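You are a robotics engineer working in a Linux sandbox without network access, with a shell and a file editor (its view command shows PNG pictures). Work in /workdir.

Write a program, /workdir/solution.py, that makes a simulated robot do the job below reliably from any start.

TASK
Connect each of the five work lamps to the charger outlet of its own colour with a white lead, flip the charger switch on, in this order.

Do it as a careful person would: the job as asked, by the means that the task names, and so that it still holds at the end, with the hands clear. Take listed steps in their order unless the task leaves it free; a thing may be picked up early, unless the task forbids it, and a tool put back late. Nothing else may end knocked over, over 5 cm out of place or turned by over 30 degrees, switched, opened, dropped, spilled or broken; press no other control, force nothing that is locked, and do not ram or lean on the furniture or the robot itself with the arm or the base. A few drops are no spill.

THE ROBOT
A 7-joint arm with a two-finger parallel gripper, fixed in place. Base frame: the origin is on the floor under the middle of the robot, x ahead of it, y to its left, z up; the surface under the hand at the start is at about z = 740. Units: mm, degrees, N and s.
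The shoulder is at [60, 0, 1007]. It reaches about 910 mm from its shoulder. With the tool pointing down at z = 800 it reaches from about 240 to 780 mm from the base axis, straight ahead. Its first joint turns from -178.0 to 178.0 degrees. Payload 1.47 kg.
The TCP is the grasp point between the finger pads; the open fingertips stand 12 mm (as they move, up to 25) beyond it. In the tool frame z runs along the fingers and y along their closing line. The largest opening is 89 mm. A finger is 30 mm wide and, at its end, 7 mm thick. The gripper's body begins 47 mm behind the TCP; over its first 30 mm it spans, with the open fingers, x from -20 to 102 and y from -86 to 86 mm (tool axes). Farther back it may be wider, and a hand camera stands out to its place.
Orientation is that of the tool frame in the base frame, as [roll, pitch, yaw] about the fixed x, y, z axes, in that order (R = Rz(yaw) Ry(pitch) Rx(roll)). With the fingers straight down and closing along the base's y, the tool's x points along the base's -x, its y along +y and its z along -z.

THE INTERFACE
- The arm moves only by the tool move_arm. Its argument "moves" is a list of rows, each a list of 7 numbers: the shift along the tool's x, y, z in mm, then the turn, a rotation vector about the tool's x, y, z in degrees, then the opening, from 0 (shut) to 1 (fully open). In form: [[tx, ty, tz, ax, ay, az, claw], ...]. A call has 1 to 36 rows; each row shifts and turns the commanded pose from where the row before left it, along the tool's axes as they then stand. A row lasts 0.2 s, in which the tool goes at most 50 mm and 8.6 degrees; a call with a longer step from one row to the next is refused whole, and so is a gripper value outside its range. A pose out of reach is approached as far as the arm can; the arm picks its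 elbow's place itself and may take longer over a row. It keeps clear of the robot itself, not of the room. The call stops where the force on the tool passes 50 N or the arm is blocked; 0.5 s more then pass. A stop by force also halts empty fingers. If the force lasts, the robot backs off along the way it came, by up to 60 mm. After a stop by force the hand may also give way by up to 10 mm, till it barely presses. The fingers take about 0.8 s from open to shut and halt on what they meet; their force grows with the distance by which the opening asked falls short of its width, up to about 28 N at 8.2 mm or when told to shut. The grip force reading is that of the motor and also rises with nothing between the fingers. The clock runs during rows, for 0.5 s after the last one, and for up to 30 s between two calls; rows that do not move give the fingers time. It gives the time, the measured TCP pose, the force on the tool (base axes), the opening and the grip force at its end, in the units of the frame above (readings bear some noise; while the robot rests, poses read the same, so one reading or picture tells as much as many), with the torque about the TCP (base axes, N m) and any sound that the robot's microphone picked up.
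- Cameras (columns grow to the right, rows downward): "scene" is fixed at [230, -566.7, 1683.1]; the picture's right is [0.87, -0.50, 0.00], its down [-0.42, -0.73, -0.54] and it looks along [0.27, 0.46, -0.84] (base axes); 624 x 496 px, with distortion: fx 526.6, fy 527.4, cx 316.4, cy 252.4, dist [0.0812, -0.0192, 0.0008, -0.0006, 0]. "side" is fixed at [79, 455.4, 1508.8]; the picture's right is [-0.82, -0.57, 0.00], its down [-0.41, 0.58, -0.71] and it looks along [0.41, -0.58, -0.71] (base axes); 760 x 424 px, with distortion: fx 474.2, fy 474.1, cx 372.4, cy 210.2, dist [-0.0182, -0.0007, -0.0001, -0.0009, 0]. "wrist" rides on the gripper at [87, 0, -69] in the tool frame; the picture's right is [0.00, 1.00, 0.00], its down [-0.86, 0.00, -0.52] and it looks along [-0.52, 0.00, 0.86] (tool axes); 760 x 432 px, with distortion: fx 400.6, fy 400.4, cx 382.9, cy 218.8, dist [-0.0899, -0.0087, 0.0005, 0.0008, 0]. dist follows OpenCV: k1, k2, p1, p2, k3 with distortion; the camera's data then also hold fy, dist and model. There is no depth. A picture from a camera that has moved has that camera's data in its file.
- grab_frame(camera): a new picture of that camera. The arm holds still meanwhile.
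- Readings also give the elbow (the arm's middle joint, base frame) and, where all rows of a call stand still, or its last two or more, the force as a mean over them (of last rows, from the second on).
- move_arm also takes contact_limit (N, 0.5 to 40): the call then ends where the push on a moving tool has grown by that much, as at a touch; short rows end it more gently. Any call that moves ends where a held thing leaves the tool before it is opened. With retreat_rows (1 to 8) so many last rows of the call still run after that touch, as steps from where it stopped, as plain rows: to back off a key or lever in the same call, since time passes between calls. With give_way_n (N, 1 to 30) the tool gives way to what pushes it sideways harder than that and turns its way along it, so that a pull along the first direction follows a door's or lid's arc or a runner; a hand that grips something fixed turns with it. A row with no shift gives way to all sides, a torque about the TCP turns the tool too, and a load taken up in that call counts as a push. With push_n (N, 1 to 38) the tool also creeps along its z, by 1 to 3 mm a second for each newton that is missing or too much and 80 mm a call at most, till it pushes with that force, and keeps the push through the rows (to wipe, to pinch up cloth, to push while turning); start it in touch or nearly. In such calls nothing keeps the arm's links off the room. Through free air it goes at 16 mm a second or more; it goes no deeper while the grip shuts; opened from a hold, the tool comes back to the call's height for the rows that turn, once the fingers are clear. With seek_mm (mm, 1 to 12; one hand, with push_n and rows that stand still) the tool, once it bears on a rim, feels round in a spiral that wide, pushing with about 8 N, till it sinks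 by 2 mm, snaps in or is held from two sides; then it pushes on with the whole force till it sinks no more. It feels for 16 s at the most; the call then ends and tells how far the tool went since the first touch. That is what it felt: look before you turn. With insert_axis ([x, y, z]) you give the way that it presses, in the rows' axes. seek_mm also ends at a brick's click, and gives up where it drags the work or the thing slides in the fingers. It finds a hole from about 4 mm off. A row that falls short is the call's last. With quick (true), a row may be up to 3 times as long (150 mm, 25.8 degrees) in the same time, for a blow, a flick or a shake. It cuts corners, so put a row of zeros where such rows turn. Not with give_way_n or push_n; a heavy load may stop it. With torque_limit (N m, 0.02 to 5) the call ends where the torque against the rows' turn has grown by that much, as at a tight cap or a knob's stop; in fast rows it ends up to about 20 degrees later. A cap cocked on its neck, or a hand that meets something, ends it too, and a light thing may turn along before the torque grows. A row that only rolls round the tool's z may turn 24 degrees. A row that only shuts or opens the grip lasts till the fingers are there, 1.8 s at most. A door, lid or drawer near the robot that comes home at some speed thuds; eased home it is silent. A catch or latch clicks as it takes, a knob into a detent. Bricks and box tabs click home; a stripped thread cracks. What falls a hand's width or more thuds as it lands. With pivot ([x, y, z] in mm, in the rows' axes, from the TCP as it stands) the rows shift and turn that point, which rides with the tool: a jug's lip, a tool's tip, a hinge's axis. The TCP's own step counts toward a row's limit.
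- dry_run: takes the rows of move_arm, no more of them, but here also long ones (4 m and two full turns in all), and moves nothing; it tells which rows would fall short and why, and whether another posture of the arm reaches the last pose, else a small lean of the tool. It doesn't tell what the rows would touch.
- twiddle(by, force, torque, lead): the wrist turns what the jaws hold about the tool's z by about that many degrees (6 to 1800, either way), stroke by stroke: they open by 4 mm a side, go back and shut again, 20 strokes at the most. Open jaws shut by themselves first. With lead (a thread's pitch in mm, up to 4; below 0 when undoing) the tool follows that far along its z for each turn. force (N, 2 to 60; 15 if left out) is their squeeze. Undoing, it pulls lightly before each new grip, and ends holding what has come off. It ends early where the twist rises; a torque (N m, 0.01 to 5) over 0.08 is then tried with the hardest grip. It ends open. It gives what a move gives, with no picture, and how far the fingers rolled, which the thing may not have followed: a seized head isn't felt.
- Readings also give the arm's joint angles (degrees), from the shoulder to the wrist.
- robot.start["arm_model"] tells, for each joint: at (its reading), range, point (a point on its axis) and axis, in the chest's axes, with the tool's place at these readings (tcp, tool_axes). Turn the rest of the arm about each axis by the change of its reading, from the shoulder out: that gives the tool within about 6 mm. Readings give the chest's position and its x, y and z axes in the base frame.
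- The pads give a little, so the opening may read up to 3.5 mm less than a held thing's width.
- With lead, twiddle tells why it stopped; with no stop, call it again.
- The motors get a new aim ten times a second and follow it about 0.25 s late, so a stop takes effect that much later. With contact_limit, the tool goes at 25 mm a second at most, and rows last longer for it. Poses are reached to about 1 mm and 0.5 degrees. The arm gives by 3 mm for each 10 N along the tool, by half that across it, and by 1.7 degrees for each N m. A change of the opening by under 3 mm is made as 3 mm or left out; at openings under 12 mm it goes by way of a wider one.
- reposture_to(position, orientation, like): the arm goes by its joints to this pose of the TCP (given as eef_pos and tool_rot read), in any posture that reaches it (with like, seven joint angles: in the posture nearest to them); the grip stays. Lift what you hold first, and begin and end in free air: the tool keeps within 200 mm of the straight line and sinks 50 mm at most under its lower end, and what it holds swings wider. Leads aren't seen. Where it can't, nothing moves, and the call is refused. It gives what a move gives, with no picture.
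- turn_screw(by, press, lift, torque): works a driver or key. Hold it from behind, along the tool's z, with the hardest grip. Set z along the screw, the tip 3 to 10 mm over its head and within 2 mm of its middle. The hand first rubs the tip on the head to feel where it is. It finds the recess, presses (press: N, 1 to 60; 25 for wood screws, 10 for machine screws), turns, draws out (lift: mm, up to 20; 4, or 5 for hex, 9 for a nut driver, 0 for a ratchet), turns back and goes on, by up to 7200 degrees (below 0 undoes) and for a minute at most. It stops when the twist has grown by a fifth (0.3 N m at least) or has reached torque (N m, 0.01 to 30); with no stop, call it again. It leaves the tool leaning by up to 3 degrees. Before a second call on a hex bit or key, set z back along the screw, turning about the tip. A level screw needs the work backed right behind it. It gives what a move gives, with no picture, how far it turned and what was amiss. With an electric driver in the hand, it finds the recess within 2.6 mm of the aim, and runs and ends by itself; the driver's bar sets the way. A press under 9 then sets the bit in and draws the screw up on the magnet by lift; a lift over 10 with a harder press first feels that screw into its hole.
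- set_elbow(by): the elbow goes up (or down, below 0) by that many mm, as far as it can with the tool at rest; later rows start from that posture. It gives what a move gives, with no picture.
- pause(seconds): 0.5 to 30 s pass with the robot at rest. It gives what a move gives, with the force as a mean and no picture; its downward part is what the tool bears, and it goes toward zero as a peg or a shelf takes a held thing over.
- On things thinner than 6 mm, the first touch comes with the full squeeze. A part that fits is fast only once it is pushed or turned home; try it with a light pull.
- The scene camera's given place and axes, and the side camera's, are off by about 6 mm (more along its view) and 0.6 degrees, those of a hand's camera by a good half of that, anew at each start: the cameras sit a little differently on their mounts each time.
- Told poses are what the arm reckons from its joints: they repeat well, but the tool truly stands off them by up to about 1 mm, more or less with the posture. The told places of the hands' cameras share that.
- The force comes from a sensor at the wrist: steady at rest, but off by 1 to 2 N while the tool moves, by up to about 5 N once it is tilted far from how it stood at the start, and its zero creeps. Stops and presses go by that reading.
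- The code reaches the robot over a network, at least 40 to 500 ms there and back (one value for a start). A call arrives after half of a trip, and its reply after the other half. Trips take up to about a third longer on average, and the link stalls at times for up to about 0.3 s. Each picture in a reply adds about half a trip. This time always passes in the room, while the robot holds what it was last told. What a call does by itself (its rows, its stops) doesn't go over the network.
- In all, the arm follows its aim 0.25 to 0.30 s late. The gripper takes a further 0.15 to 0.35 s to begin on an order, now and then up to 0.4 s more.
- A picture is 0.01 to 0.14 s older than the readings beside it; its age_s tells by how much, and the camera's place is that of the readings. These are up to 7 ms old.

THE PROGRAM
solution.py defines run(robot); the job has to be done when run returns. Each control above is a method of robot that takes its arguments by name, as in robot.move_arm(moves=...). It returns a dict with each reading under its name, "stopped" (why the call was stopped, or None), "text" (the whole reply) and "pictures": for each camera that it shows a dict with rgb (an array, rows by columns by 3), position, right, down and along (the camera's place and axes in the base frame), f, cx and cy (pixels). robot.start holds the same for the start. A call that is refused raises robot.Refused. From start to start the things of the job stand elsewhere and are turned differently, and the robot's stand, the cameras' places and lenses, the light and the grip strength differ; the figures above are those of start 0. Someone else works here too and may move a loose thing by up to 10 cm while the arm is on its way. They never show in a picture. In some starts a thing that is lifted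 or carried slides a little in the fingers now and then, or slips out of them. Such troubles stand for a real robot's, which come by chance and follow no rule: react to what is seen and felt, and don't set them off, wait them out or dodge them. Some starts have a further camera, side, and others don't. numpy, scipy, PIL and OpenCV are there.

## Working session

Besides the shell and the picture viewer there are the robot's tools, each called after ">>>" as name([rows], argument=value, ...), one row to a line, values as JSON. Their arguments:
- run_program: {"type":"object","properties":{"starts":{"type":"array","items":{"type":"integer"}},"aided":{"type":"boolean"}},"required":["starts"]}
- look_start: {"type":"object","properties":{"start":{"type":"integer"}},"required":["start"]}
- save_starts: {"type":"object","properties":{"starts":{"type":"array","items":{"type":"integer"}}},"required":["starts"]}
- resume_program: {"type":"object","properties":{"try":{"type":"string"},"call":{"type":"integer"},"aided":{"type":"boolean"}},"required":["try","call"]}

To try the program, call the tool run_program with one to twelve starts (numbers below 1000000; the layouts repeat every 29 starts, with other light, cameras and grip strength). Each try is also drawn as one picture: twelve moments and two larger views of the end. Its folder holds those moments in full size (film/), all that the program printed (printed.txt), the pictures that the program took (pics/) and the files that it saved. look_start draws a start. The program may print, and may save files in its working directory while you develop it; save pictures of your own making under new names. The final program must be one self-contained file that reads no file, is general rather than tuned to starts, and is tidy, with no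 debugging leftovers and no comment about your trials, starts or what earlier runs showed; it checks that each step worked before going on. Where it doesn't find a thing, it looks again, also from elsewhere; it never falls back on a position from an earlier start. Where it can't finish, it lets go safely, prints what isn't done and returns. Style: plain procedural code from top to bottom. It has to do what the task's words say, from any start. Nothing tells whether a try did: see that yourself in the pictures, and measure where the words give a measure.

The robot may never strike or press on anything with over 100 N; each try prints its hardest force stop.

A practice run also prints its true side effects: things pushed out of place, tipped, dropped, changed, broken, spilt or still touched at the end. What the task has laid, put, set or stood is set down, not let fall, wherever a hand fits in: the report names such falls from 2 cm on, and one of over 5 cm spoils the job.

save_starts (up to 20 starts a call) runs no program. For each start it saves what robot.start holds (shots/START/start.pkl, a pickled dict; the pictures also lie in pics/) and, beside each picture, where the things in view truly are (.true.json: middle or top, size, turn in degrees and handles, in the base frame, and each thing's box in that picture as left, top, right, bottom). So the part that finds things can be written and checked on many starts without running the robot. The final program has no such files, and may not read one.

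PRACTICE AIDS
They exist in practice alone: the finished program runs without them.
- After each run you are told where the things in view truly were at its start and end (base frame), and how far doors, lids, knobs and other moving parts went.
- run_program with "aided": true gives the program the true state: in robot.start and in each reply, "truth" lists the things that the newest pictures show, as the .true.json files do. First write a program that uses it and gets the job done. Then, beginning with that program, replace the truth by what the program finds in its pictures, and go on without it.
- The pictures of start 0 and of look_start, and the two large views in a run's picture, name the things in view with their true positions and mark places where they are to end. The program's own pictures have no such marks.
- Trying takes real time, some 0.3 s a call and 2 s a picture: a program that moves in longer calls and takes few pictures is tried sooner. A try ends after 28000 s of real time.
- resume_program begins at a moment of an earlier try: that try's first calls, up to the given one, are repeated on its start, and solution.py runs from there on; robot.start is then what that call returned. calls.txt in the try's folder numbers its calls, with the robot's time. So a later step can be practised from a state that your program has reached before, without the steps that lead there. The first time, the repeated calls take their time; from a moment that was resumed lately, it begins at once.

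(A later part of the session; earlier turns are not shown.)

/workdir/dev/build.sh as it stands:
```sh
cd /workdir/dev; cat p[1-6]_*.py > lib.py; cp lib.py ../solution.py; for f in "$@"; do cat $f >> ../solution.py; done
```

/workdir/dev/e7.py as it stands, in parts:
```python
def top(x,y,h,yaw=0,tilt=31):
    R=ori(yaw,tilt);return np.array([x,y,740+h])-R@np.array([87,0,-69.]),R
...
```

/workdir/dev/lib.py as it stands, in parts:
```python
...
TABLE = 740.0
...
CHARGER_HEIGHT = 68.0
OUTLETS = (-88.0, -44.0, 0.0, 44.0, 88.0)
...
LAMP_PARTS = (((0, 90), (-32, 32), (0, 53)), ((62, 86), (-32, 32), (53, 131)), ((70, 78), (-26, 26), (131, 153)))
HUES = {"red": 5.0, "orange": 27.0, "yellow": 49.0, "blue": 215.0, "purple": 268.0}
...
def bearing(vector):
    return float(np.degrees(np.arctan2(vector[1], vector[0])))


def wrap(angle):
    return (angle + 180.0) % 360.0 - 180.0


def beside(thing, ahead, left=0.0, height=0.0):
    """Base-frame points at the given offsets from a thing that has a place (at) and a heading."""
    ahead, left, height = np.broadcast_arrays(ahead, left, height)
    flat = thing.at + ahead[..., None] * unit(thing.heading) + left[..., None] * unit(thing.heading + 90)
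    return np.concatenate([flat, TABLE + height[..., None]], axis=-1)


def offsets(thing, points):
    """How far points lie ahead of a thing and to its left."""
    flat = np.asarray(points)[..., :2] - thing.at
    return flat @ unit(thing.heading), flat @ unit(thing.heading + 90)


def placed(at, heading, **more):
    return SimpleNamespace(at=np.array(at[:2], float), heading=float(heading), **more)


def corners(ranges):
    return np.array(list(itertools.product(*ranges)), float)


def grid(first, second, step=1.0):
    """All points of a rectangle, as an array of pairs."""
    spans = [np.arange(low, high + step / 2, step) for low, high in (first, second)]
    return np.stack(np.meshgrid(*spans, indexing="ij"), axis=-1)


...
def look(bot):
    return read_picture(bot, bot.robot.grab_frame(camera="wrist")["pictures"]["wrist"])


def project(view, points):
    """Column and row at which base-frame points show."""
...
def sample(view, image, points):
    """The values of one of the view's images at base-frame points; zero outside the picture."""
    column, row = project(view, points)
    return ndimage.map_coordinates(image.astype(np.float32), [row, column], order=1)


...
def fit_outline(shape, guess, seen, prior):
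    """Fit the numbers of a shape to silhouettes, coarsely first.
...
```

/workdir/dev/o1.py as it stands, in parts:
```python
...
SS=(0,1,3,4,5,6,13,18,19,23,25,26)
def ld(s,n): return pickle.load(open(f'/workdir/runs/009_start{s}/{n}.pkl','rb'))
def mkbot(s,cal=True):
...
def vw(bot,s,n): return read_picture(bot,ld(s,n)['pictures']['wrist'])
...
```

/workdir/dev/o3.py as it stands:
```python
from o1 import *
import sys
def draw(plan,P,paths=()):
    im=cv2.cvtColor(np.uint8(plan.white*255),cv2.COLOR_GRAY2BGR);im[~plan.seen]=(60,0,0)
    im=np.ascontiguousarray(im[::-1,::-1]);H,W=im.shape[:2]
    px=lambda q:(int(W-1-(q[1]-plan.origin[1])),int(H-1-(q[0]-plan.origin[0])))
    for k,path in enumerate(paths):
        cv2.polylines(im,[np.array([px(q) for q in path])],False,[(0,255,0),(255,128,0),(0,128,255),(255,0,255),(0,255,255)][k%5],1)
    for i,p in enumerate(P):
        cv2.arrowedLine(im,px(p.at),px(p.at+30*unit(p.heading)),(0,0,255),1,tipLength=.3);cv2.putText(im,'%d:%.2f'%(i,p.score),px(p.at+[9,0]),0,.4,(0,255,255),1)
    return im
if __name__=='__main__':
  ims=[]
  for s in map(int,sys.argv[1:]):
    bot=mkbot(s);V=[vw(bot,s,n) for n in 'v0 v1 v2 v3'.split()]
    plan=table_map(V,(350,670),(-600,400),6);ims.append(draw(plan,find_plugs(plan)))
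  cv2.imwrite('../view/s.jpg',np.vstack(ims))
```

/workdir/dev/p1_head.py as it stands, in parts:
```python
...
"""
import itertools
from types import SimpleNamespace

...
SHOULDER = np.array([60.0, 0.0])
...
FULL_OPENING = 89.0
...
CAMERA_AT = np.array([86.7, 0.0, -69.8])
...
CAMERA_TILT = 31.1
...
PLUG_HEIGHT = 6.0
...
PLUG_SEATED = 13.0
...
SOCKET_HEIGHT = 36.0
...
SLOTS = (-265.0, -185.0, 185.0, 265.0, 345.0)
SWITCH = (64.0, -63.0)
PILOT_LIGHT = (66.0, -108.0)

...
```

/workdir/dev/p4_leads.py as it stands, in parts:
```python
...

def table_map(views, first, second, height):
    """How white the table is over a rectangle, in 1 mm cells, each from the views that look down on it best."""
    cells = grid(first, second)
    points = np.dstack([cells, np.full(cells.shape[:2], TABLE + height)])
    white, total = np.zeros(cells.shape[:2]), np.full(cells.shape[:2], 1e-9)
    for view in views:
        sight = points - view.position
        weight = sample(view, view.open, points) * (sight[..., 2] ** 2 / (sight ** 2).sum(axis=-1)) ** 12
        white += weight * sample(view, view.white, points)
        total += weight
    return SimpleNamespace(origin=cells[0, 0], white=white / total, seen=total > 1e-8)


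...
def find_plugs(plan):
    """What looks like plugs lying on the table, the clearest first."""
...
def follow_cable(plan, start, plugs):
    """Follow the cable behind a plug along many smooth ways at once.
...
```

View /workdir/view/s.jpg

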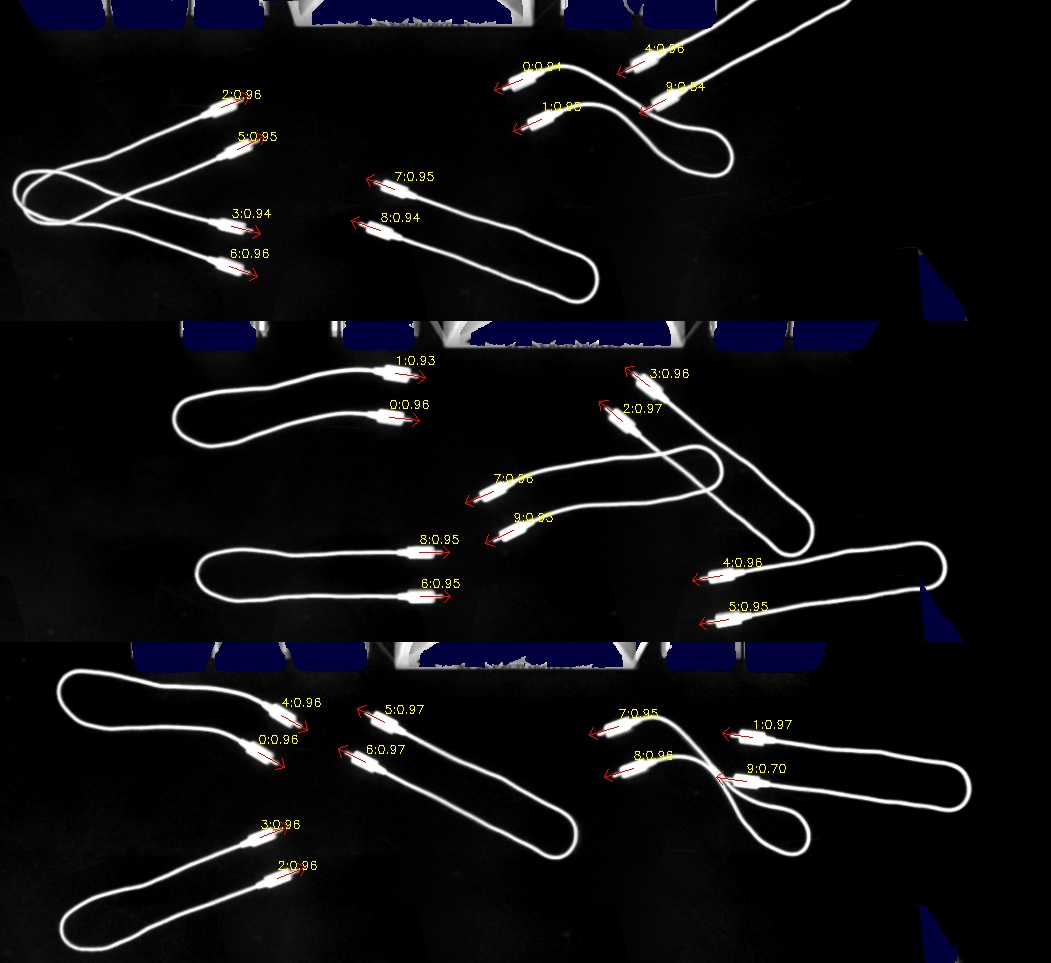

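```bash
cd /workdir/dev; cat > p3_rack.py <<'E'
# ---------------------------------------------------------------- finding the charger and the lamps

def mean_over_views(views, images, points):
    """The mean of per-view images over a set of points (last axis but one), as far as the views hold them."""
    total = sum(sample(view, image, points).sum(axis=-1) for view, image in zip(views, images))
    count = sum(sample(view, np.ones(image.shape), points).sum(axis=-1) for view, image in zip(views, images))
    return total / np.maximum(count, 0.8 * points.shape[-2])


def label_parts(charger):
    """The five colour labels on the charger's top."""
    return [beside(charger, *corners(((6, 23), (left - 19, left + 19))).T, CHARGER_HEIGHT) for left in OUTLETS]


def find_charger(views):
    """The charger's place, by its row of labels, with the colour of each outlet; None if the views don't show it."""
    labels = np.array([(ahead, left + side) for left in OUTLETS for ahead in (10, 19) for side in (-14, 0, 14)])
    casing = np.array([(ahead, left) for ahead in (2, 28, 40) for left in np.arange(-110, 111, 22)]
                      + [(14, left) for left in np.arange(-110, 111, 44)])
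    tinted = [cv2.GaussianBlur(np.float32(view.coloured), (0, 0), 1.5) for view in views]
    blank = [cv2.GaussianBlur(np.float32((view.saturation < 0.2) & (view.brightness > 1)), (0, 0), 1.5) for view in views]
    middle = np.mean([view.position[:2] for view in views], axis=0)
    places = middle + grid((-200, 200), (-450, 450), 4.0).reshape(-1, 2)
    best, charger = 0.6, None
    for heading in np.arange(-12.0, 12.1, 4.0):
        rack = placed((0, 0), heading)
        score = np.ones(len(places))
        for images, spots in ((tinted, labels), (blank, casing)):
            points = np.c_[places, np.zeros(len(places))][:, None] + beside(rack, *spots.T, CHARGER_HEIGHT)
            score *= mean_over_views(views, images, points)
        if score.max() ** 0.5 > best:
            best, charger = score.max() ** 0.5, placed(places[score.argmax()], heading)
    if charger is None:
        return None

    def shape(numbers, view):
        return [(part - view.position) @ view.axes.T for part in label_parts(placed(numbers, numbers[2]))]

    seen = [(view, np.float32(view.coloured), on_level(view, charger, (0, 34), (-116, 116), CHARGER_HEIGHT)) for view in views]
    numbers = fit_outline(shape, np.r_[charger.at, charger.heading], seen, np.full(3, 0.01))
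    charger = placed(numbers, numbers[2])

    tones = []
    for left in OUTLETS:
        masks = [on_level(view, charger, (9, 20), (left - 15, left + 15), CHARGER_HEIGHT) & view.coloured for view in views]
        hues = np.concatenate([view.hue[mask] for view, mask in zip(views, masks)])
        saturations = np.concatenate([view.saturation[mask] for view, mask in zip(views, masks)])
        if not len(hues):
            return None
        strong = saturations >= np.percentile(saturations, 70)
        tones.append((np.median((hues[strong] + 60) % 360) - 60, np.median(saturations[strong])))
    _, order = linear_sum_assignment([[wrap(hue - tone[0]) ** 2 for tone in tones] for hue in HUES.values()])
    charger.outlets = {colour: OUTLETS[index] for colour, index in zip(HUES, order)}
    charger.tones = {colour: tones[index] for colour, index in zip(HUES, order)}
    charger.score = best
    return charger


def on_level(view, thing, ahead, left, height):
    """The pixels that show a level rectangle beside a thing."""
    outline = beside(thing, *grid(ahead, left, 2.0).reshape(-1, 2).T, height)
    mask = np.zeros(view.hue.shape, np.uint8)
    cv2.fillConvexPoly(mask, cv2.convexHull(np.int32(np.round(np.stack(project(view, outline), axis=1)))), 1)
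    return mask > 0


def colour_mask(view, charger, colour):
    """The pixels that have the colour of one of the charger's labels, off the charger itself."""
    apart = {name: np.abs(wrap(view.hue - tone[0])) for name, tone in charger.tones.items()}
    nearest = apart[colour] <= np.minimum(np.min(list(apart.values()), axis=0), 22)
    return nearest & view.coloured & (view.saturation > 0.55 * charger.tones[colour][1])


def find_lamp(views, charger, colour):
    """The place of the lamp of a colour, or None if the views don't show it standing."""
    masks = [colour_mask(view, charger, colour) for view in views]
    body = np.vstack([corners(((4, 30, 56), (-28, 0, 28), (6, 50))), corners(((82,), (-28, 0, 28), (6, 60, 126)))])
    around = np.vstack([corners(((-30, 125), (-25, 0, 25), (0,))), corners(((10, 45, 80), (-65, 65), (40,)))])
    places = beside(charger, *grid((-300, 260), (-480, 560), 6.0).reshape(-1, 2).T) - (0, 0, TABLE)
    rack = placed((0, 0), charger.heading)
    score = mean_over_views(views, masks, places[:, None] + beside(rack, *body.T))
    score -= 0.6 * mean_over_views(views, masks, places[:, None] + beside(rack, *around.T))
    if score.max() < 0.3:
        return None

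    def shape(numbers, view):
        lamp = placed(numbers, numbers[2])
        return [(beside(lamp, *corners(part).T) - view.position) @ view.axes.T for part in LAMP_PARTS[:2]]

    seen = [(view, np.float32(mask), mask | view.mat) for view, mask in zip(views, masks)]
    numbers = fit_outline(shape, np.r_[places[score.argmax(), :2], charger.heading], seen, np.full(3, 0.01))
    return placed(numbers, numbers[2], score=score.max())


E
cat p[1-6]_*.py > lib.py; cat > o7.py <<'E'
from o3 import *
for s in SS:
    bot=mkbot(s);V=[vw(bot,s,n) for n in 'r0 r1 r2'.split()]
    sw=[t['centre'] for n in ('r0','r1') for t in ld(s,n)['truth'] if 'switch' in t['name']][0]
    t0=time.time();C=find_charger(V);t1=time.time()
    print(s,C.at,'%.2f s%.2f'%(C.heading,C.score),np.array(offsets(C,sw)),list(C.outlets.values())==[-44,-88,44,88,0],' '.join('%d/%.2f'%t for t in C.tones.values()),'%.1fs'%(t1-t0))
    o=''
    for c in HUES:
        L=find_lamp(V,C,c)
        o+=' %s %s'%(c[0],'None' if L is None else '%.1f %.1f h%.1f s%.2f |'%(*offsets(C,L.at),L.heading,L.score))
    print('   ',o,'%.1fs'%(time.time()-t1))
E
python3 o7.py
```

```text
0 [ 673.5  -115.29] -0.06 s0.92 [ 65.57 -60.64] True 5/0.68 26/0.76 46/0.81 215/0.57 276/0.46 14.4s
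     r 1.3 185.0 h0.3 s0.74 | o 2.1 -264.4 h0.2 s0.77 | y 0.8 343.5 h0.3 s0.74 | b 1.0 265.0 h0.2 s0.79 | p 2.5 -184.1 h-0.1 s0.89 | 9.2s
1 [ 675.05 -114.39] -0.08 s0.95 [ 64.04 -61.51] True 6/0.67 26/0.75 47/0.78 215/0.58 271/0.46 17.2s
     r 1.7 185.7 h0.4 s0.73 | o 1.6 -265.1 h-0.3 s0.75 | y 1.0 345.6 h0.5 s0.75 | b 1.2 266.0 h0.0 s0.80 | p 2.1 -184.8 h-0.5 s0.87 | 7.7s
3 [674.13 -63.92] 0.05 s0.88 [ 64.81 -62.13] True 5/0.72 25/0.77 47/0.68 216/0.59 272/0.42 13.9s
     r 1.3 185.2 h0.8 s0.94 | o 2.1 -264.6 h0.4 s0.77 | y 0.7 344.2 h0.4 s0.70 | b 1.0 267.0 h0.1 s0.67 | p 2.2 -184.8 h0.5 s0.73 | 6.5s
4 [673.89 -13.78] 0.02 s0.94 [ 65.09 -62.24] True 6/0.65 27/0.79 48/0.72 214/0.55 269/0.43 17.4s
     r 1.8 184.5 h0.1 s0.87 | o 1.4 -264.0 h-0.6 s0.79 | y 1.0 343.4 h0.2 s0.67 | b 1.4 266.7 h0.0 s0.69 | p 2.0 -184.8 h-0.0 s0.72 | 6.6s
5 [672.32 -65.15] -0.10 s0.94 [ 66.79 -60.73] True 5/0.74 26/0.80 47/0.70 215/0.59 274/0.42 17.7s
     r 1.5 185.2 h0.6 s0.90 | o 1.8 -264.4 h-0.0 s0.78 | y 1.0 343.7 h0.2 s0.68 | b 1.0 266.0 h-0.2 s0.70 | p 2.2 -185.1 h0.4 s0.70 | 7.6s
6 [ 673.78 -164.13] 0.09 s0.94 [ 65.12 -61.98] True 5/0.68 27/0.68 46/0.84 216/0.63 272/0.43 14.1s
     r 2.2 184.7 h0.6 s0.83 | o 138.7 -502.6 h-2.9 s0.83 | y 2.6 344.6 h0.1 s0.92 | b 128.2 153.5 h7.4 s0.91 | p 1.8 -184.5 h-0.3 s0.86 | 7.3s
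13 [ 673.9  -162.75] 0.22 s0.91 [ 64.86 -63.5 ] True 5/0.68 26/0.68 46/0.84 215/0.64 273/0.42 14.6s
     r 2.1 185.0 h0.7 s0.76 | o 144.9 -500.3 h-2.9 s0.82 | y 2.1 343.6 h-0.4 s0.76 | b 1.9 264.3 h0.4 s0.77 | p 1.5 -183.9 h-0.4 s0.88 | 8.3s
18 [ 674.43 -115.51] -0.19 s0.94 [ 64.77 -60.27] True 5/0.67 27/0.74 47/0.78 210/0.49 277/0.45 18.1s
     r 0.9 185.2 h0.5 s0.77 | o 1.9 -264.2 h-0.2 s0.74 | y 0.6 344.0 h0.3 s0.74 | b 0.8 265.5 h-0.3 s0.80 | p 2.2 -184.2 h-0.5 s0.88 | 8.2s
19 [ 673.78 -113.39] 0.01 s0.91 [ 65.21 -62.62] True 4/0.65 29/0.72 44/0.77 218/0.57 270/0.47 17.0s
     r -104.9 106.4 h0.7 s0.75 | o 1.7 -263.9 h0.1 s0.74 | y 1.4 342.8 h0.7 s0.88 | b 123.4 187.2 h2.0 s0.93 | p 1.8 -184.1 h-0.4 s0.89 | 6.6s
23 [723.65 -64.8 ] -0.04 s0.94 [ 65.4  -61.15] True 6/0.69 26/0.74 48/0.66 214/0.59 278/0.42 15.0s
     r 0.7 185.4 h0.4 s0.79 | o 1.6 -264.7 h0.3 s0.83 | y 0.1 345.3 h-0.5 s0.67 | b 0.8 267.2 h-0.8 s0.65 | p -110.3 -93.4 h-2.9 s0.75 | 6.6s
25 [ 674.33 -115.92] 0.03 s0.97 [ 64.63 -60.12] True 5/0.68 26/0.76 47/0.79 215/0.58 272/0.46 16.8s
     r 1.6 185.4 h0.4 s0.71 | o 1.5 -265.3 h0.6 s0.74 | y 1.5 344.9 h0.3 s0.71 | b 1.5 265.7 h0.0 s0.77 | p 1.9 -184.1 h-0.0 s0.88 | 7.9s
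26 [ 675.19 -112.84] 0.03 s0.91 [ 63.78 -63.2 ] True 5/0.67 25/0.75 46/0.78 215/0.57 273/0.46 17.1s
     r 124.2 58.6 h-5.0 s0.94 | o 1.5 -264.6 h-0.2 s0.74 | y 1.5 344.4 h0.1 s0.72 | b 1.5 265.1 h-0.2 s0.88 | p 1.8 -184.6 h-0.4 s0.90 | 6.6s
```

```bash
cd /workdir/dev; python3 - <<'E'
s=open('p3_rack.py').read()
s=s.replace('''    places = middle + grid((-200, 200), (-450, 450), 4.0).reshape(-1, 2)
''','''    places = middle + grid((-200, 200), (-450, 450), 4.0).reshape(-1, 2)
    places = np.c_[places, np.zeros(len(places))]
    for images, ahead in ((tinted, 14), (blank, 34)):
        places = places[mean_over_views(views, images, places[:, None] + (ahead, 0, TABLE + CHARGER_HEIGHT)) > 0.3]
    if not len(places):
        return None
''')
s=s.replace('''            points = np.c_[places, np.zeros(len(places))][:, None] + beside(rack, *spots.T, CHARGER_HEIGHT)
            score *= mean_over_views(views, images, points)
''','''            score *= mean_over_views(views, images, places[:, None] + beside(rack, *spots.T, CHARGER_HEIGHT))
''')
s=s.replace('((6, 23), (left - 19','((5, 22), (left - 19')
s=s.replace('''def colour_mask(view, charger, colour):
    """The pixels that have the colour of one of the charger's labels, off the charger itself."""''','''def colour_match(view, charger, colour):
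    """How fully each pixel has the colour of one of the charger's labels."""''')
s=s.replace('''    return nearest & view.coloured & (view.saturation > 0.55 * charger.tones[colour][1])''','''    return (nearest & view.coloured) * np.clip((view.saturation / charger.tones[colour][1] - 0.55) / 0.3, 0, 1)''')
s=s.replace("masks = [colour_mask(view, charger, colour) for view in views]","matches = [colour_match(view, charger, colour) for view in views]")
s=s.replace('''    rack = placed((0, 0), charger.heading)
    score = mean_over_views(views, masks, places[:, None] + beside(rack, *body.T))
    score -= 0.6 * mean_over_views(views, masks, places[:, None] + beside(rack, *around.T))
    if score.max() < 0.3:
''','''    rack = placed((0, 0), charger.heading)
    places = places[mean_over_views(views, matches, places[:, None] + beside(rack, [25], 0, 50)) > 0.1]
    score = mean_over_views(views, matches, places[:, None] + beside(rack, *body.T))
    score -= 0.6 * mean_over_views(views, matches, places[:, None] + beside(rack, *around.T))
    if not len(score) or score.max() < 0.3:
''')
s=s.replace("seen = [(view, np.float32(mask), mask | view.mat) for view, mask in zip(views, masks)]","seen = [(view, np.float32(match > 0), (match > 0) | view.mat) for view, match in zip(views, matches)]")
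open('p3_rack.py','w').write(s)
s=open('p1_head.py').read()
s=s.replace("SWITCH = (64.0, -63.0)","SWITCH = (64.0, -62.0)").replace("PILOT_LIGHT = (66.0, -108.0)","PILOT_LIGHT = (66.0, -107.0)")
open('p1_head.py','w').write(s)
E
cat p[1-6]_*.py > lib.py; cat > o8.py <<'E'
from o3 import *
for s in SS:
    bot=mkbot(s);V=[vw(bot,s,n) for n in 'r0 r1 r2'.split()]
    t0=time.time();C=find_charger(V);t1=time.time();o=''
    for c in HUES:
        L=find_lamp(V,C,c)
        o+=' %s %s'%(c[0],'None' if L is None else '%.0f %.0f s%.2f |'%(*offsets(C,L.at),L.score))
    v=V[0];m=(v.hue>15)&(v.hue<45)&v.coloured;m[130:]=0;m[:,:600]=0
    print(s,C.at,o,'%.1f %.1fs'%(t1-t0,time.time()-t1),m.sum(),np.percentile(v.saturation[m],[50,90]) if m.any() else '',np.median(v.hue[m]) if m.any() else '')
E
python3 o8.py
```

```text
0 [ 674.5  -115.29]  r 0 185 s0.69 | o 1 -264 s0.74 | y -0 344 s0.55 | b -0 265 s0.78 | p 2 -184 s0.78 | 0.9 3.5s 12204 [0.46 0.47] 33.708515
1 [ 676.05 -114.4 ]  r 1 186 s0.70 | o 1 -265 s0.76 | y 0 346 s0.61 | b 0 266 s0.78 | p 1 -185 s0.77 | 1.0 4.4s 12360 [0.44 0.45] 35.90222
3 [675.13 -63.92]  r 0 185 s0.76 | o 1 -265 s0.76 | y -0 344 s0.65 | b 0 267 s0.63 | p 1 -185 s0.68 | 0.9 4.4s 15848 [0.44 0.45] 33.53169
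4 [674.89 -13.78]  r 1 184 s0.88 | o 0 -264 s0.74 | y -0 343 s0.59 | b 0 267 s0.70 | p 1 -185 s0.68 | 1.0 4.0s 15001 [0.43 0.45] 35.84561
5 [673.32 -65.15]  r 0 185 s0.80 | o 1 -264 s0.75 | y 0 344 s0.67 | b -0 266 s0.65 | p 1 -185 s0.66 | 0.9 4.4s 16501 [0.45 0.46] 34.740326
6 [ 674.78 -164.13]  r 1 185 s0.76 | o 0 -264 s0.79 | y 2 345 s0.71 | b 127 154 s0.89 | p 1 -185 s0.87 | 1.3 3.9s 8113 [0.44 0.44] 33.980568
13 [ 674.9  -162.75]  r 1 185 s0.71 | o -0 -263 s0.76 | y 1 344 s0.48 | b 1 264 s0.64 | p 1 -184 s0.87 | 1.0 3.8s 7916 [0.44 0.45] 34.942646
18 [ 675.43 -115.52]  r -0 185 s0.73 | o 1 -264 s0.73 | y -0 344 s0.52 | b -0 265 s0.80 | p 1 -184 s0.78 | 1.0 4.1s 11725 [0.46 0.47] 32.46324
19 [ 674.78 -113.39]  r -106 106 s0.65 | o 1 -264 s0.74 | y 0 343 s0.67 | b 122 187 s0.90 | p 1 -184 s0.83 | 0.7 3.2s 11410 [0.41 0.42] 33.49051
23 [724.65 -64.8 ]  r -0 185 s0.82 | o 1 -265 s0.82 | y -1 345 s0.65 | b -0 267 s0.60 | p -111 -93 s0.74 | 0.9 3.3s 7588 [0.48 0.49] 34.752647
25 [ 675.33 -115.91]  r 1 185 s0.65 | o 1 -265 s0.72 | y 0 345 s0.58 | b 0 266 s0.78 | p 1 -184 s0.79 | 0.8 3.6s 11202 [0.44 0.44] 35.67741
26 [ 676.19 -112.84]  r 123 59 s0.90 | o 0 -265 s0.74 | y 0 344 s0.60 | b 0 265 s0.89 | p 1 -185 s0.81 | 1.1 4.1s 12402 [0.44 0.45] 33.173767
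```

```bash
cd /workdir/dev; python3 - <<'E'
s=open('p3_rack.py').read()
s=s.replace("score.max() < 0.3:","score.max() < 0.38:")
s+='''def lamp_in_place(views, charger, colour, lamp):
    """Whether the views show the lamp's front where it was last known to be."""
    front = beside(lamp, *corners(((2,), (-26, -18, 18, 26), (12, 24, 46))).T)
    matches = [colour_match(view, charger, colour) > 0 for view in views]
    return mean_over_views(views, matches, front) > 0.55


def slot_of(charger, lamp):
    """The rack's slot in which a lamp stands, or None."""
    ahead, left = offsets(charger, lamp.at)
    slot = min(SLOTS, key=lambda middle: abs(middle - left))
    return slot if -35 < ahead < 12 and abs(left - slot) < 7 and abs(lamp.heading - charger.heading) < 6 else None


def socket_place(bot, socket):
    """Where a socket, named by (colour, "lamp" or "outlet"), opens."""
    colour, kind = socket
    at = bot.lamps[colour].at if kind == "lamp" else beside(bot.charger, 0, bot.charger.outlets[colour])
    return placed(at, bot.charger.heading)


def find_hole(view, socket):
    """The middle of the dark hole that shows near a socket's expected place, or None."""
    cells = grid((-30, 12), (-7, 7), 0.5)
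    points = beside(socket, cells[..., 0], cells[..., 1], SOCKET_HEIGHT)
    shade = sample(view, view.brightness, points)

    def ring(radius, angles):
        up, side = radius * np.sin(np.radians(angles)), radius * np.cos(np.radians(angles))
        return np.array([sample(view, view.brightness, points + beside(placed((0, 0), socket.heading), 0, y, z) - (0, 0, TABLE))
                         for y, z in zip(side, up)])

    inside = np.max(np.r_[[shade], ring(1.5, np.arange(0, 360, 60))], axis=0)
    outside = np.sort(ring(4.2, np.arange(0, 360, 30)), axis=0)[2]
    contrast = (outside - inside) / (outside + 0.2)
    best = np.unravel_index(contrast.argmax(), contrast.shape)
    if contrast[best] < 0.25:
        return None
    face = grid((-4, 4), (-4, 4), 0.25).reshape(-1, 2)
    face = face[np.linalg.norm(face, axis=1) < 3.8]
    spots = beside(placed(points[best], socket.heading), 0, face[:, 0], SOCKET_HEIGHT + face[:, 1])
    darkness = np.clip((outside[best] - sample(view, view.brightness, spots)) / (outside[best] - inside[best]) - 0.4, 0, 0.4)
    sight = darkness @ spots / darkness.sum() - view.position
    return placed(view.position + sight * (TABLE + SOCKET_HEIGHT - view.position[2]) / sight[2], socket.heading, score=contrast[best])


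def plug_seen_in(views, socket):
    """Whether the views show a plug's body standing out from a socket."""
    body = beside(socket, *corners(((-8, -13, -18, -23), (-3, 0, 3), (SOCKET_HEIGHT + 2,))).T)
    return mean_over_views(views, [view.white * ~view.coloured for view in views], body) > 0.55


'''
open('p3_rack.py','w').write(s)

s=open('p4_leads.py').read()
s=s.replace('''def table_map(views, first, second, height):
    """How white the table is over a rectangle, in 1 mm cells, each from the views that look down on it best."""''','''def table_map(views, first, second, favourite=None):
    """How white the table is over a rectangle, in 1 mm cells, each from the views that look down on it best."""''')
s=s.replace("TABLE + height)])","TABLE + PLUG_HEIGHT)])")
s=s.replace('''        white += weight * sample''','''        weight *= 1e5 if view is favourite else 1.0
        white += weight * sample''')
s+='''def best_pairs(costs, spare, most):
    """The cheapest way to join ends in at most so many pairs, where an end left single costs its spare value."""
    def search(ends, left):
        if len(ends) < 2 or not left:
            return sum(spare[end] for end in ends), []
        first, rest = ends[0], ends[1:]
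        total, pairs = search(rest, left)
        options = [(total + spare[first], pairs)]
        for other in rest:
            if costs[first, other] < spare[first] + spare[other]:
                total, pairs = search(tuple(end for end in rest if end != other), left - 1)
                options.append((total + costs[first, other], pairs + [(first, other)]))
        return min(options)

    search = functools.cache(search)
    return search(tuple(range(len(spare))), most)[1]


def same_place(plug, other):
    return np.linalg.norm(plug.at - other.at) < 12 and abs(wrap(plug.heading - other.heading)) < 25


def find_leads(bot, views):
    """The leads that still have a loose plug.

    Each has its loose plugs, the socket that holds its other end (or None), and the angle by which its cable turns.
    """
    centres = np.array([view.position[:2] for view in views])
    area = list(zip(centres.min(axis=0) - (200, 330), centres.max(axis=0) + (260, 330)))
    plan = table_map(views, *area)
    held = [socket for socket in bot.plugged if other_end(socket) not in bot.plugged]
    loose = 2 * len(HUES) - len(bot.plugged)
    plugs = [plug for plug in find_plugs(plan) if lies_free(bot, plug)][:loose + 2]
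    traces = [follow_cable(plan, plug, plugs) for plug in plugs]
    for socket in held:
        place = socket_place(bot, socket)
        view = min(views, key=lambda view: np.linalg.norm(view.position[:2] - place.at))
        sight = beside(place, -PLUG_SEATED, 0, SOCKET_HEIGHT) - view.position
        shown = view.position + sight * (TABLE + PLUG_HEIGHT - view.position[2]) / sight[2]
        traces.append(follow_cable(table_map(views, *area, favourite=view), placed(shown, place.heading), plugs))

    count = len(plugs)
    traced = np.full((len(traces), len(traces)), np.inf)
    traced[:, :count] = [[min(cost, 70.0) for cost, _ in trace] for trace in traces]
    traced = np.minimum(traced, traced.T)
    costs = traced.copy()
    for first, second in itertools.combinations(range(count), 2):
        costs[first, second] += min(np.linalg.norm(plugs[first].at - plugs[second].at), 100) / 25
    for lead in bot.leads:
        ends = [index for index, plug in enumerate(plugs) if any(same_place(plug, known) for known in lead.plugs)]
        ends += [count + index for index, socket in enumerate(held) if socket == lead.socket]
        if len(ends) == 2:
            costs[ends[0], ends[1]] -= 3
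    spare = [100 * (plug.score - 0.5) for plug in plugs] + [45.0] * len(held)
    pairs = best_pairs(costs, spare, (loose + len(held)) // 2)

    doubtful = [pair for pair in pairs if traced[pair] > 30]
    by_elimination = len(doubtful) == 1 and 2 * len(pairs) == loose + len(held)
    leads = []
    for first, second in pairs:
        if (first, second) in doubtful and not by_elimination:
            continue
        if second >= count:
            leads.append(SimpleNamespace(plugs=[plugs[first]], socket=held[second - count], turning=0.0, cost=traced[first, second]))
        else:
            steps = np.diff(traces[first][second][1], axis=0)
            turning = np.degrees(np.unwrap(np.arctan2(steps[:, 1], steps[:, 0])))
            leads.append(SimpleNamespace(plugs=[plugs[first], plugs[second]], socket=None, turning=turning[-1] - turning[0], cost=traced[first, second]))
    bot.leads, bot.plan, bot.plugs = leads, plan, plugs
    return leads


def other_end(socket):
    return socket[0], "outlet" if socket[1] == "lamp" else "lamp"


def lies_free(bot, plug):
    """False for what is a part of the rack or a plug in a socket."""
    ahead, left = offsets(bot.charger, plug.at)
    if -6 < ahead < 110 and SLOTS[0] - 45 < left < SLOTS[-1] + 45:
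        return False
    seated = [offsets(socket_place(bot, socket), plug.at) for socket in bot.plugged]
    return not any(-26 < ahead < 10 and abs(left) < 18 for ahead, left in seated)


'''
open('p4_leads.py','w').write(s)
s=open('p1_head.py').read()
s=s.replace("import itertools\n","import functools\nimport itertools\n")
open('p1_head.py','w').write(s)
E
cat > p5_motion.py <<'E'
# ---------------------------------------------------------------- moving the arm
# A pose is [x, y, z, yaw, tilt, lean]. With no tilt or lean the fingers point down and the camera stands out
# towards the bearing yaw. Tilt swings the fingers towards the camera's side, lean along their closing line.
# Yaw isn't wrapped, so that it also tells which way round the wrist is wound.

def tool_axes(pose):
    yaw, tilt, lean = pose[3:]
    return Rotation.from_euler("ZXY", [yaw, lean, -tilt], degrees=True).as_matrix() @ np.diag([1.0, -1.0, -1.0])


def pose_with(point, in_tool, yaw, tilt=0.0, lean=0.0):
    """The pose that brings a point of the tool frame to a base-frame point."""
    pose = np.array([0, 0, 0, yaw, tilt, lean], float)
    pose[:3] = point - tool_axes(pose) @ in_tool
    return pose


def raised(pose, by):
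    return pose + (0, 0, by, 0, 0, 0)


def present_pose(bot):
    position = np.array(bot.reply["eef_pos"], float)
    axes = Rotation.from_euler("xyz", bot.reply["tool_rot"], degrees=True).as_matrix()
    yaw, lean, tilt = Rotation.from_matrix(axes @ np.diag([1.0, -1.0, -1.0])).as_euler("ZXY", degrees=True)
    wound = bearing(position[:2] - SHOULDER) - bot.reply["joint angles"][6]
    return np.r_[position, wound + wrap(yaw - wound), -tilt, lean]


def path_through(poses, step=45.0, turn=8.0):
    path = [poses[0]]
    for start, end in zip(poses, poses[1:]):
        change = end - start
        count = int(max(np.linalg.norm(change[:3]) / step, np.linalg.norm(change[3:]) / turn)) + 1
        path.extend(np.linspace(start, end, count + 1)[1:])
    return path


def rows_along(path, opening):
    rows = []
    for start, end in zip(path, path[1:]):
        back = tool_axes(start).T
        turn = Rotation.from_matrix(back @ tool_axes(end)).as_rotvec(degrees=True)
        rows.append([float(value) for value in (*(back @ (end[:3] - start[:3])), *turn, opening / FULL_OPENING)])
    return rows


def move(bot, *poses, opening=None, step=45.0, **options):
    """Go through the poses in straight lines; True if the last one was reached."""
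    if opening is not None:
        bot.opening = opening
    rows = rows_along(path_through([present_pose(bot), *poses, poses[-1]], step), bot.opening)
    for first in range(0, len(rows), 36):
        bot.reply = bot.robot.move_arm(moves=rows[first:first + 36], **options)
        if bot.reply["stopped"]:
            return False
    error = present_pose(bot) - poses[-1]
    return np.linalg.norm(error[:3]) < 4 and np.abs(wrap(error[3:])).max() < 3


def set_opening(bot, opening):
    """Open or shut the fingers where they are; gives the opening that they reached."""
    bot.opening = opening
    bot.reply = bot.robot.move_arm(moves=[[0, 0, 0, 0, 0, 0, opening / FULL_OPENING]] * 2)
    return bot.reply["width"]


def can_reach(bot, *poses):
    """Whether the arm can follow straight lines through the poses from where it is."""
    rows = rows_along(path_through([present_pose(bot), *poses], 150.0, 30.0), bot.opening)
    return "short" not in bot.robot.dry_run(moves=rows[:36])["text"]


def hand_is_clear(bot, poses):
    """Whether the gripper's body stays off the charger and the lamps along straight lines through the poses."""
    body = np.vstack([np.c_[spots, np.full(len(spots), depth)] for depth in (-47.0, -77.0)
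                      for spots in [grid((-20, 104), (-84, 84), 12.0).reshape(-1, 2)]])
    points = np.vstack([pose[:3] + body @ tool_axes(pose).T for pose in path_through(list(poses), 20.0, 15.0)])
    knob = ((SWITCH[0] - 8, SWITCH[0] + 8), (SWITCH[1] - 22, SWITCH[1] + 8), (0, 88))
    things = [(bot.charger, (((0, 105), (-122, 122), (0, CHARGER_HEIGHT)), knob))]
    for thing, parts in things + [(lamp, LAMP_PARTS) for lamp in bot.lamps.values()]:
        local = np.c_[np.transpose(offsets(thing, points)), points[:, 2] - TABLE]
        for part in np.array(parts, float):
            if ((local > part[:, 0] - 3) & (local < part[:, 1] + 3)).all(axis=1).any():
                return False
    return True


def rise(bot):
    """Go straight up till the hand is over everything on the table."""
    pose = present_pose(bot)
    if pose[2] < SAFE_HEIGHT - 5:
        move(bot, raised(pose, SAFE_HEIGHT - pose[2]))


def take_posture(bot, pose, swing=0.0):
    """Go to a pose high over the table by the joints, with the elbow swung aside by about that angle."""
    azimuth = bearing(pose[:2] - SHOULDER)
    like = [azimuth - 0.6 * swing, 20.0, swing, 110.0, -0.3 * swing, 70.0, float(np.clip(azimuth - pose[3], -170, 170))]
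    orientation = Rotation.from_matrix(tool_axes(pose)).as_euler("xyz", degrees=True)
    try:
        bot.reply = bot.robot.reposture_to(position=pose[:3].tolist(), orientation=orientation.tolist(), like=like)
    except bot.robot.Refused:
        move(bot, pose)


def look_down(bot, places, height=380.0):
    """Views straight down from over each of the places, beginning at the nearer end of the list."""
    poses = [pose_with(np.r_[place[:2], TABLE + height], CAMERA_AT, 0.0, CAMERA_TILT) for place in places]
    rise(bot)
    here = present_pose(bot)
    if np.linalg.norm(poses[-1][:2] - here[:2]) < np.linalg.norm(poses[0][:2] - here[:2]):
        poses.reverse()
    if abs(here[3]) > 30:
        take_posture(bot, poses[0])
    views = []
    for pose in poses:
        move(bot, pose, opening=FULL_OPENING)
        views.append(look(bot))
    return views


E
sed -i 's/^SHOULDER = .*/&\nSAFE_HEIGHT = TABLE + 215.0/' p1_head.py
cat > x1.py <<'E'
def run(robot):
    np.set_printoptions(precision=1,suppress=True,linewidth=170)
    bot=SimpleNamespace(robot=robot,reply=robot.start,opening=89.,camera_error=np.zeros(6),camera_offset=np.zeros(3))
    def q(): return np.round(bot.reply['joint angles']).astype(int).tolist()
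    first=True
    for swing in (0,50):
      for sg,gy in ((1,150),(-1,-250)):
        take_posture(bot,np.array([580,gy,SAFE_HEIGHT,sg*90,0,0.]),sg*swing)
        print('swing',swing,sg,q(),present_pose(bot))
        for x in (657,707):
          o=''
          for y in (-430,-380,-330,-250,-200,-150,-100,-50,0,50,100,150,230,280,330):
            here=present_pose(bot)
            P=[here,raised(here,-190),raised(here,-135),np.array([x-60,y,820,sg*180,0,0.]),np.array([x+6,y,796,sg*180,0,0.])]
            r=robot.dry_run(moves=rows_along(path_through(P,150,30),12))
            if first and y in(-430,-150,150): print({k:v for k,v in r.items() if k!='truth'})
            o+=' %d:%s'%(y,'-' if 'fall short' in r['text'] and 'no row' not in r['text'].lower() else 'ok')
          first=False
          print(x,o)
E
bash build.sh x1.py
```

```text
(no output)
```

>>> run_program(starts=[0])

```text
start 0: the program ran to its end; ended at 27 s after 124 calls; force stops 0; side effects: none; picture: runs/010_start0/film.png
truly, at the start (base frame, mm): charging lead middle [438.0, 249.0, 742.0]; charging plug middle [464.0, 123.0, 746.0], turned -84.0 degrees; charging plug middle [505.0, 139.0, 746.0], turned -56.0 degrees; charging lead middle [640.0, 249.0, 742.0]; charging plug middle [589.0, 141.0, 746.0], turned 12.0 degrees; charging plug middle [627.0, 118.0, 746.0], turned 74.0 degrees; charging lead middle [543.0, -87.0, 742.0]; charging plug middle [580.0, 36.0, 746.0], turned -108.0 degrees; charging plug middle [619.0, 16.0, 746.0], turned -127.0 degrees; charging lead middle [555.0, -328.0, 742.0]; charging plug middle [573.0, -232.0, 746.0], turned -163.0 degrees; charging plug middle [615.0, -217.0, 746.0], turned 57.0 degrees; charging lead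 middle [567.0, -473.0, 742.0]; charging plug middle [561.0, -344.0, 746.0], turned -172.0 degrees; charging plug middle [605.0, -350.0, 746.0], turned -107.0 degrees; charger switch middle [739.0, -176.0, 818.0], slid to 0.0 (shut 0.0, open 14.0)
truly, at the end (base frame, mm): charging lead middle [438.0, 249.0, 742.0]; charging plug middle [464.0, 123.0, 746.0], turned -84.0 degrees; charging plug middle [505.0, 139.0, 746.0], turned -56.0 degrees; charging lead middle [640.0, 249.0, 742.0]; charging plug middle [589.0, 141.0, 746.0], turned 12.0 degrees; charging plug middle [627.0, 118.0, 746.0], turned 74.0 degrees; charging lead middle [543.0, -87.0, 742.0]; charging plug middle [580.0, 36.0, 746.0], turned -108.0 degrees; charging plug middle [619.0, 16.0, 746.0], turned -127.0 degrees; charging lead middle [555.0, -328.0, 742.0]; charging plug middle [573.0, -232.0, 746.0], turned -163.0 degrees; charging plug middle [615.0, -217.0, 746.0], turned 57.0 degrees; charging lead middle [567.0, -473.0, 742.0]; charging plug middle [561.0, -344.0, 746.0], turned -172.0 degrees; charging plug middle [605.0, -350.0, 746.0], turned -107.0 degrees; charger switch middle [739.0, -176.0, 818.0], slid to 0.0 (shut 0.0, open 14.0)
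truly, parts that move: charger switch slides from 0 (shut) to 14 (open) mm: 0 at the start, 0 to 0 on the way, 0 at the end
swing 0 1 [15, 14, 1, 101, 0, 65, -74] [580.4 149.9 955.   90.   -0.    0. ]
{'stopped': None, 'text': 'would fall short: row 7, 8 (row 7: joint 7 at its end (1 is at the shoulder); short by 54.0 mm and 9.0 degrees; no clear posture reaches the last pose from here; it does with the tool turned by [-30.0, 0.0, 0.0] degrees about the base axes)', 'would fall short': 'row 7, 8 (row 7: joint 7 at its end (1 is at the shoulder); short by 54.0 mm and 9.0 degrees; no clear posture reaches the last pose from here; it does with the tool turned by [-30.0, 0.0, 0.0] degrees about the base axes)', 'pictures': {}}
{'stopped': None, 'text': 'every row is in reach', 'every row is in reach': '', 'pictures': {}}
{'stopped': None, 'text': 'every row is in reach', 'every row is in reach': '', 'pictures': {}}
657  -430:- -380:- -330:- -250:ok -200:ok -150:ok -100:ok -50:ok 0:ok 50:ok 100:ok 150:ok 230:ok 280:ok 330:ok
707  -430:- -380:- -330:- -250:- -200:ok -150:ok -100:ok -50:ok 0:ok 50:ok 100:ok 150:ok 230:ok 280:ok 330:-
swing 0 -1 [-24, 21, -2, 91, 1, 68, 64] [ 580.1 -250.2  955.1  -90.1   -0.    -0.1]
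657  -430:- -380:ok -330:ok -250:ok -200:ok -150:ok -100:ok -50:ok 0:ok 50:ok 100:ok 150:ok 230:ok 280:ok 330:-
707  -430:- -380:- -330:- -250:ok -200:ok -150:ok -100:ok -50:ok 0:ok 50:ok 100:ok 150:ok 230:ok 280:- 330:-
swing 50 1 [-21, 18, 42, 101, -13, 66, -64] [580.3 150.3 955.2  89.9  -0.1   0. ]
657  -430:- -380:- -330:- -250:ok -200:ok -150:ok -100:ok -50:ok 0:ok 50:ok 100:ok 150:ok 230:ok 280:ok 330:ok
707  -430:- -380:- -330:- -250:- -200:ok -150:ok -100:ok -50:ok 0:ok 50:ok 100:ok 150:ok 230:ok 280:ok 330:-
swing 50 -1 [4, 26, -38, 91, 16, 70, 54] [ 580.4 -250.3  954.9  -90.1   -0.    -0.1]
657  -430:- -380:ok -330:ok -250:ok -200:ok -150:ok -100:ok -50:ok 0:ok 50:ok 100:ok 150:ok 230:ok 280:ok 330:-
707  -430:- -380:- -330:- -250:ok -200:ok -150:ok -100:ok -50:ok 0:ok 50:ok 100:ok 150:ok 230:ok 280:- 330:-
```

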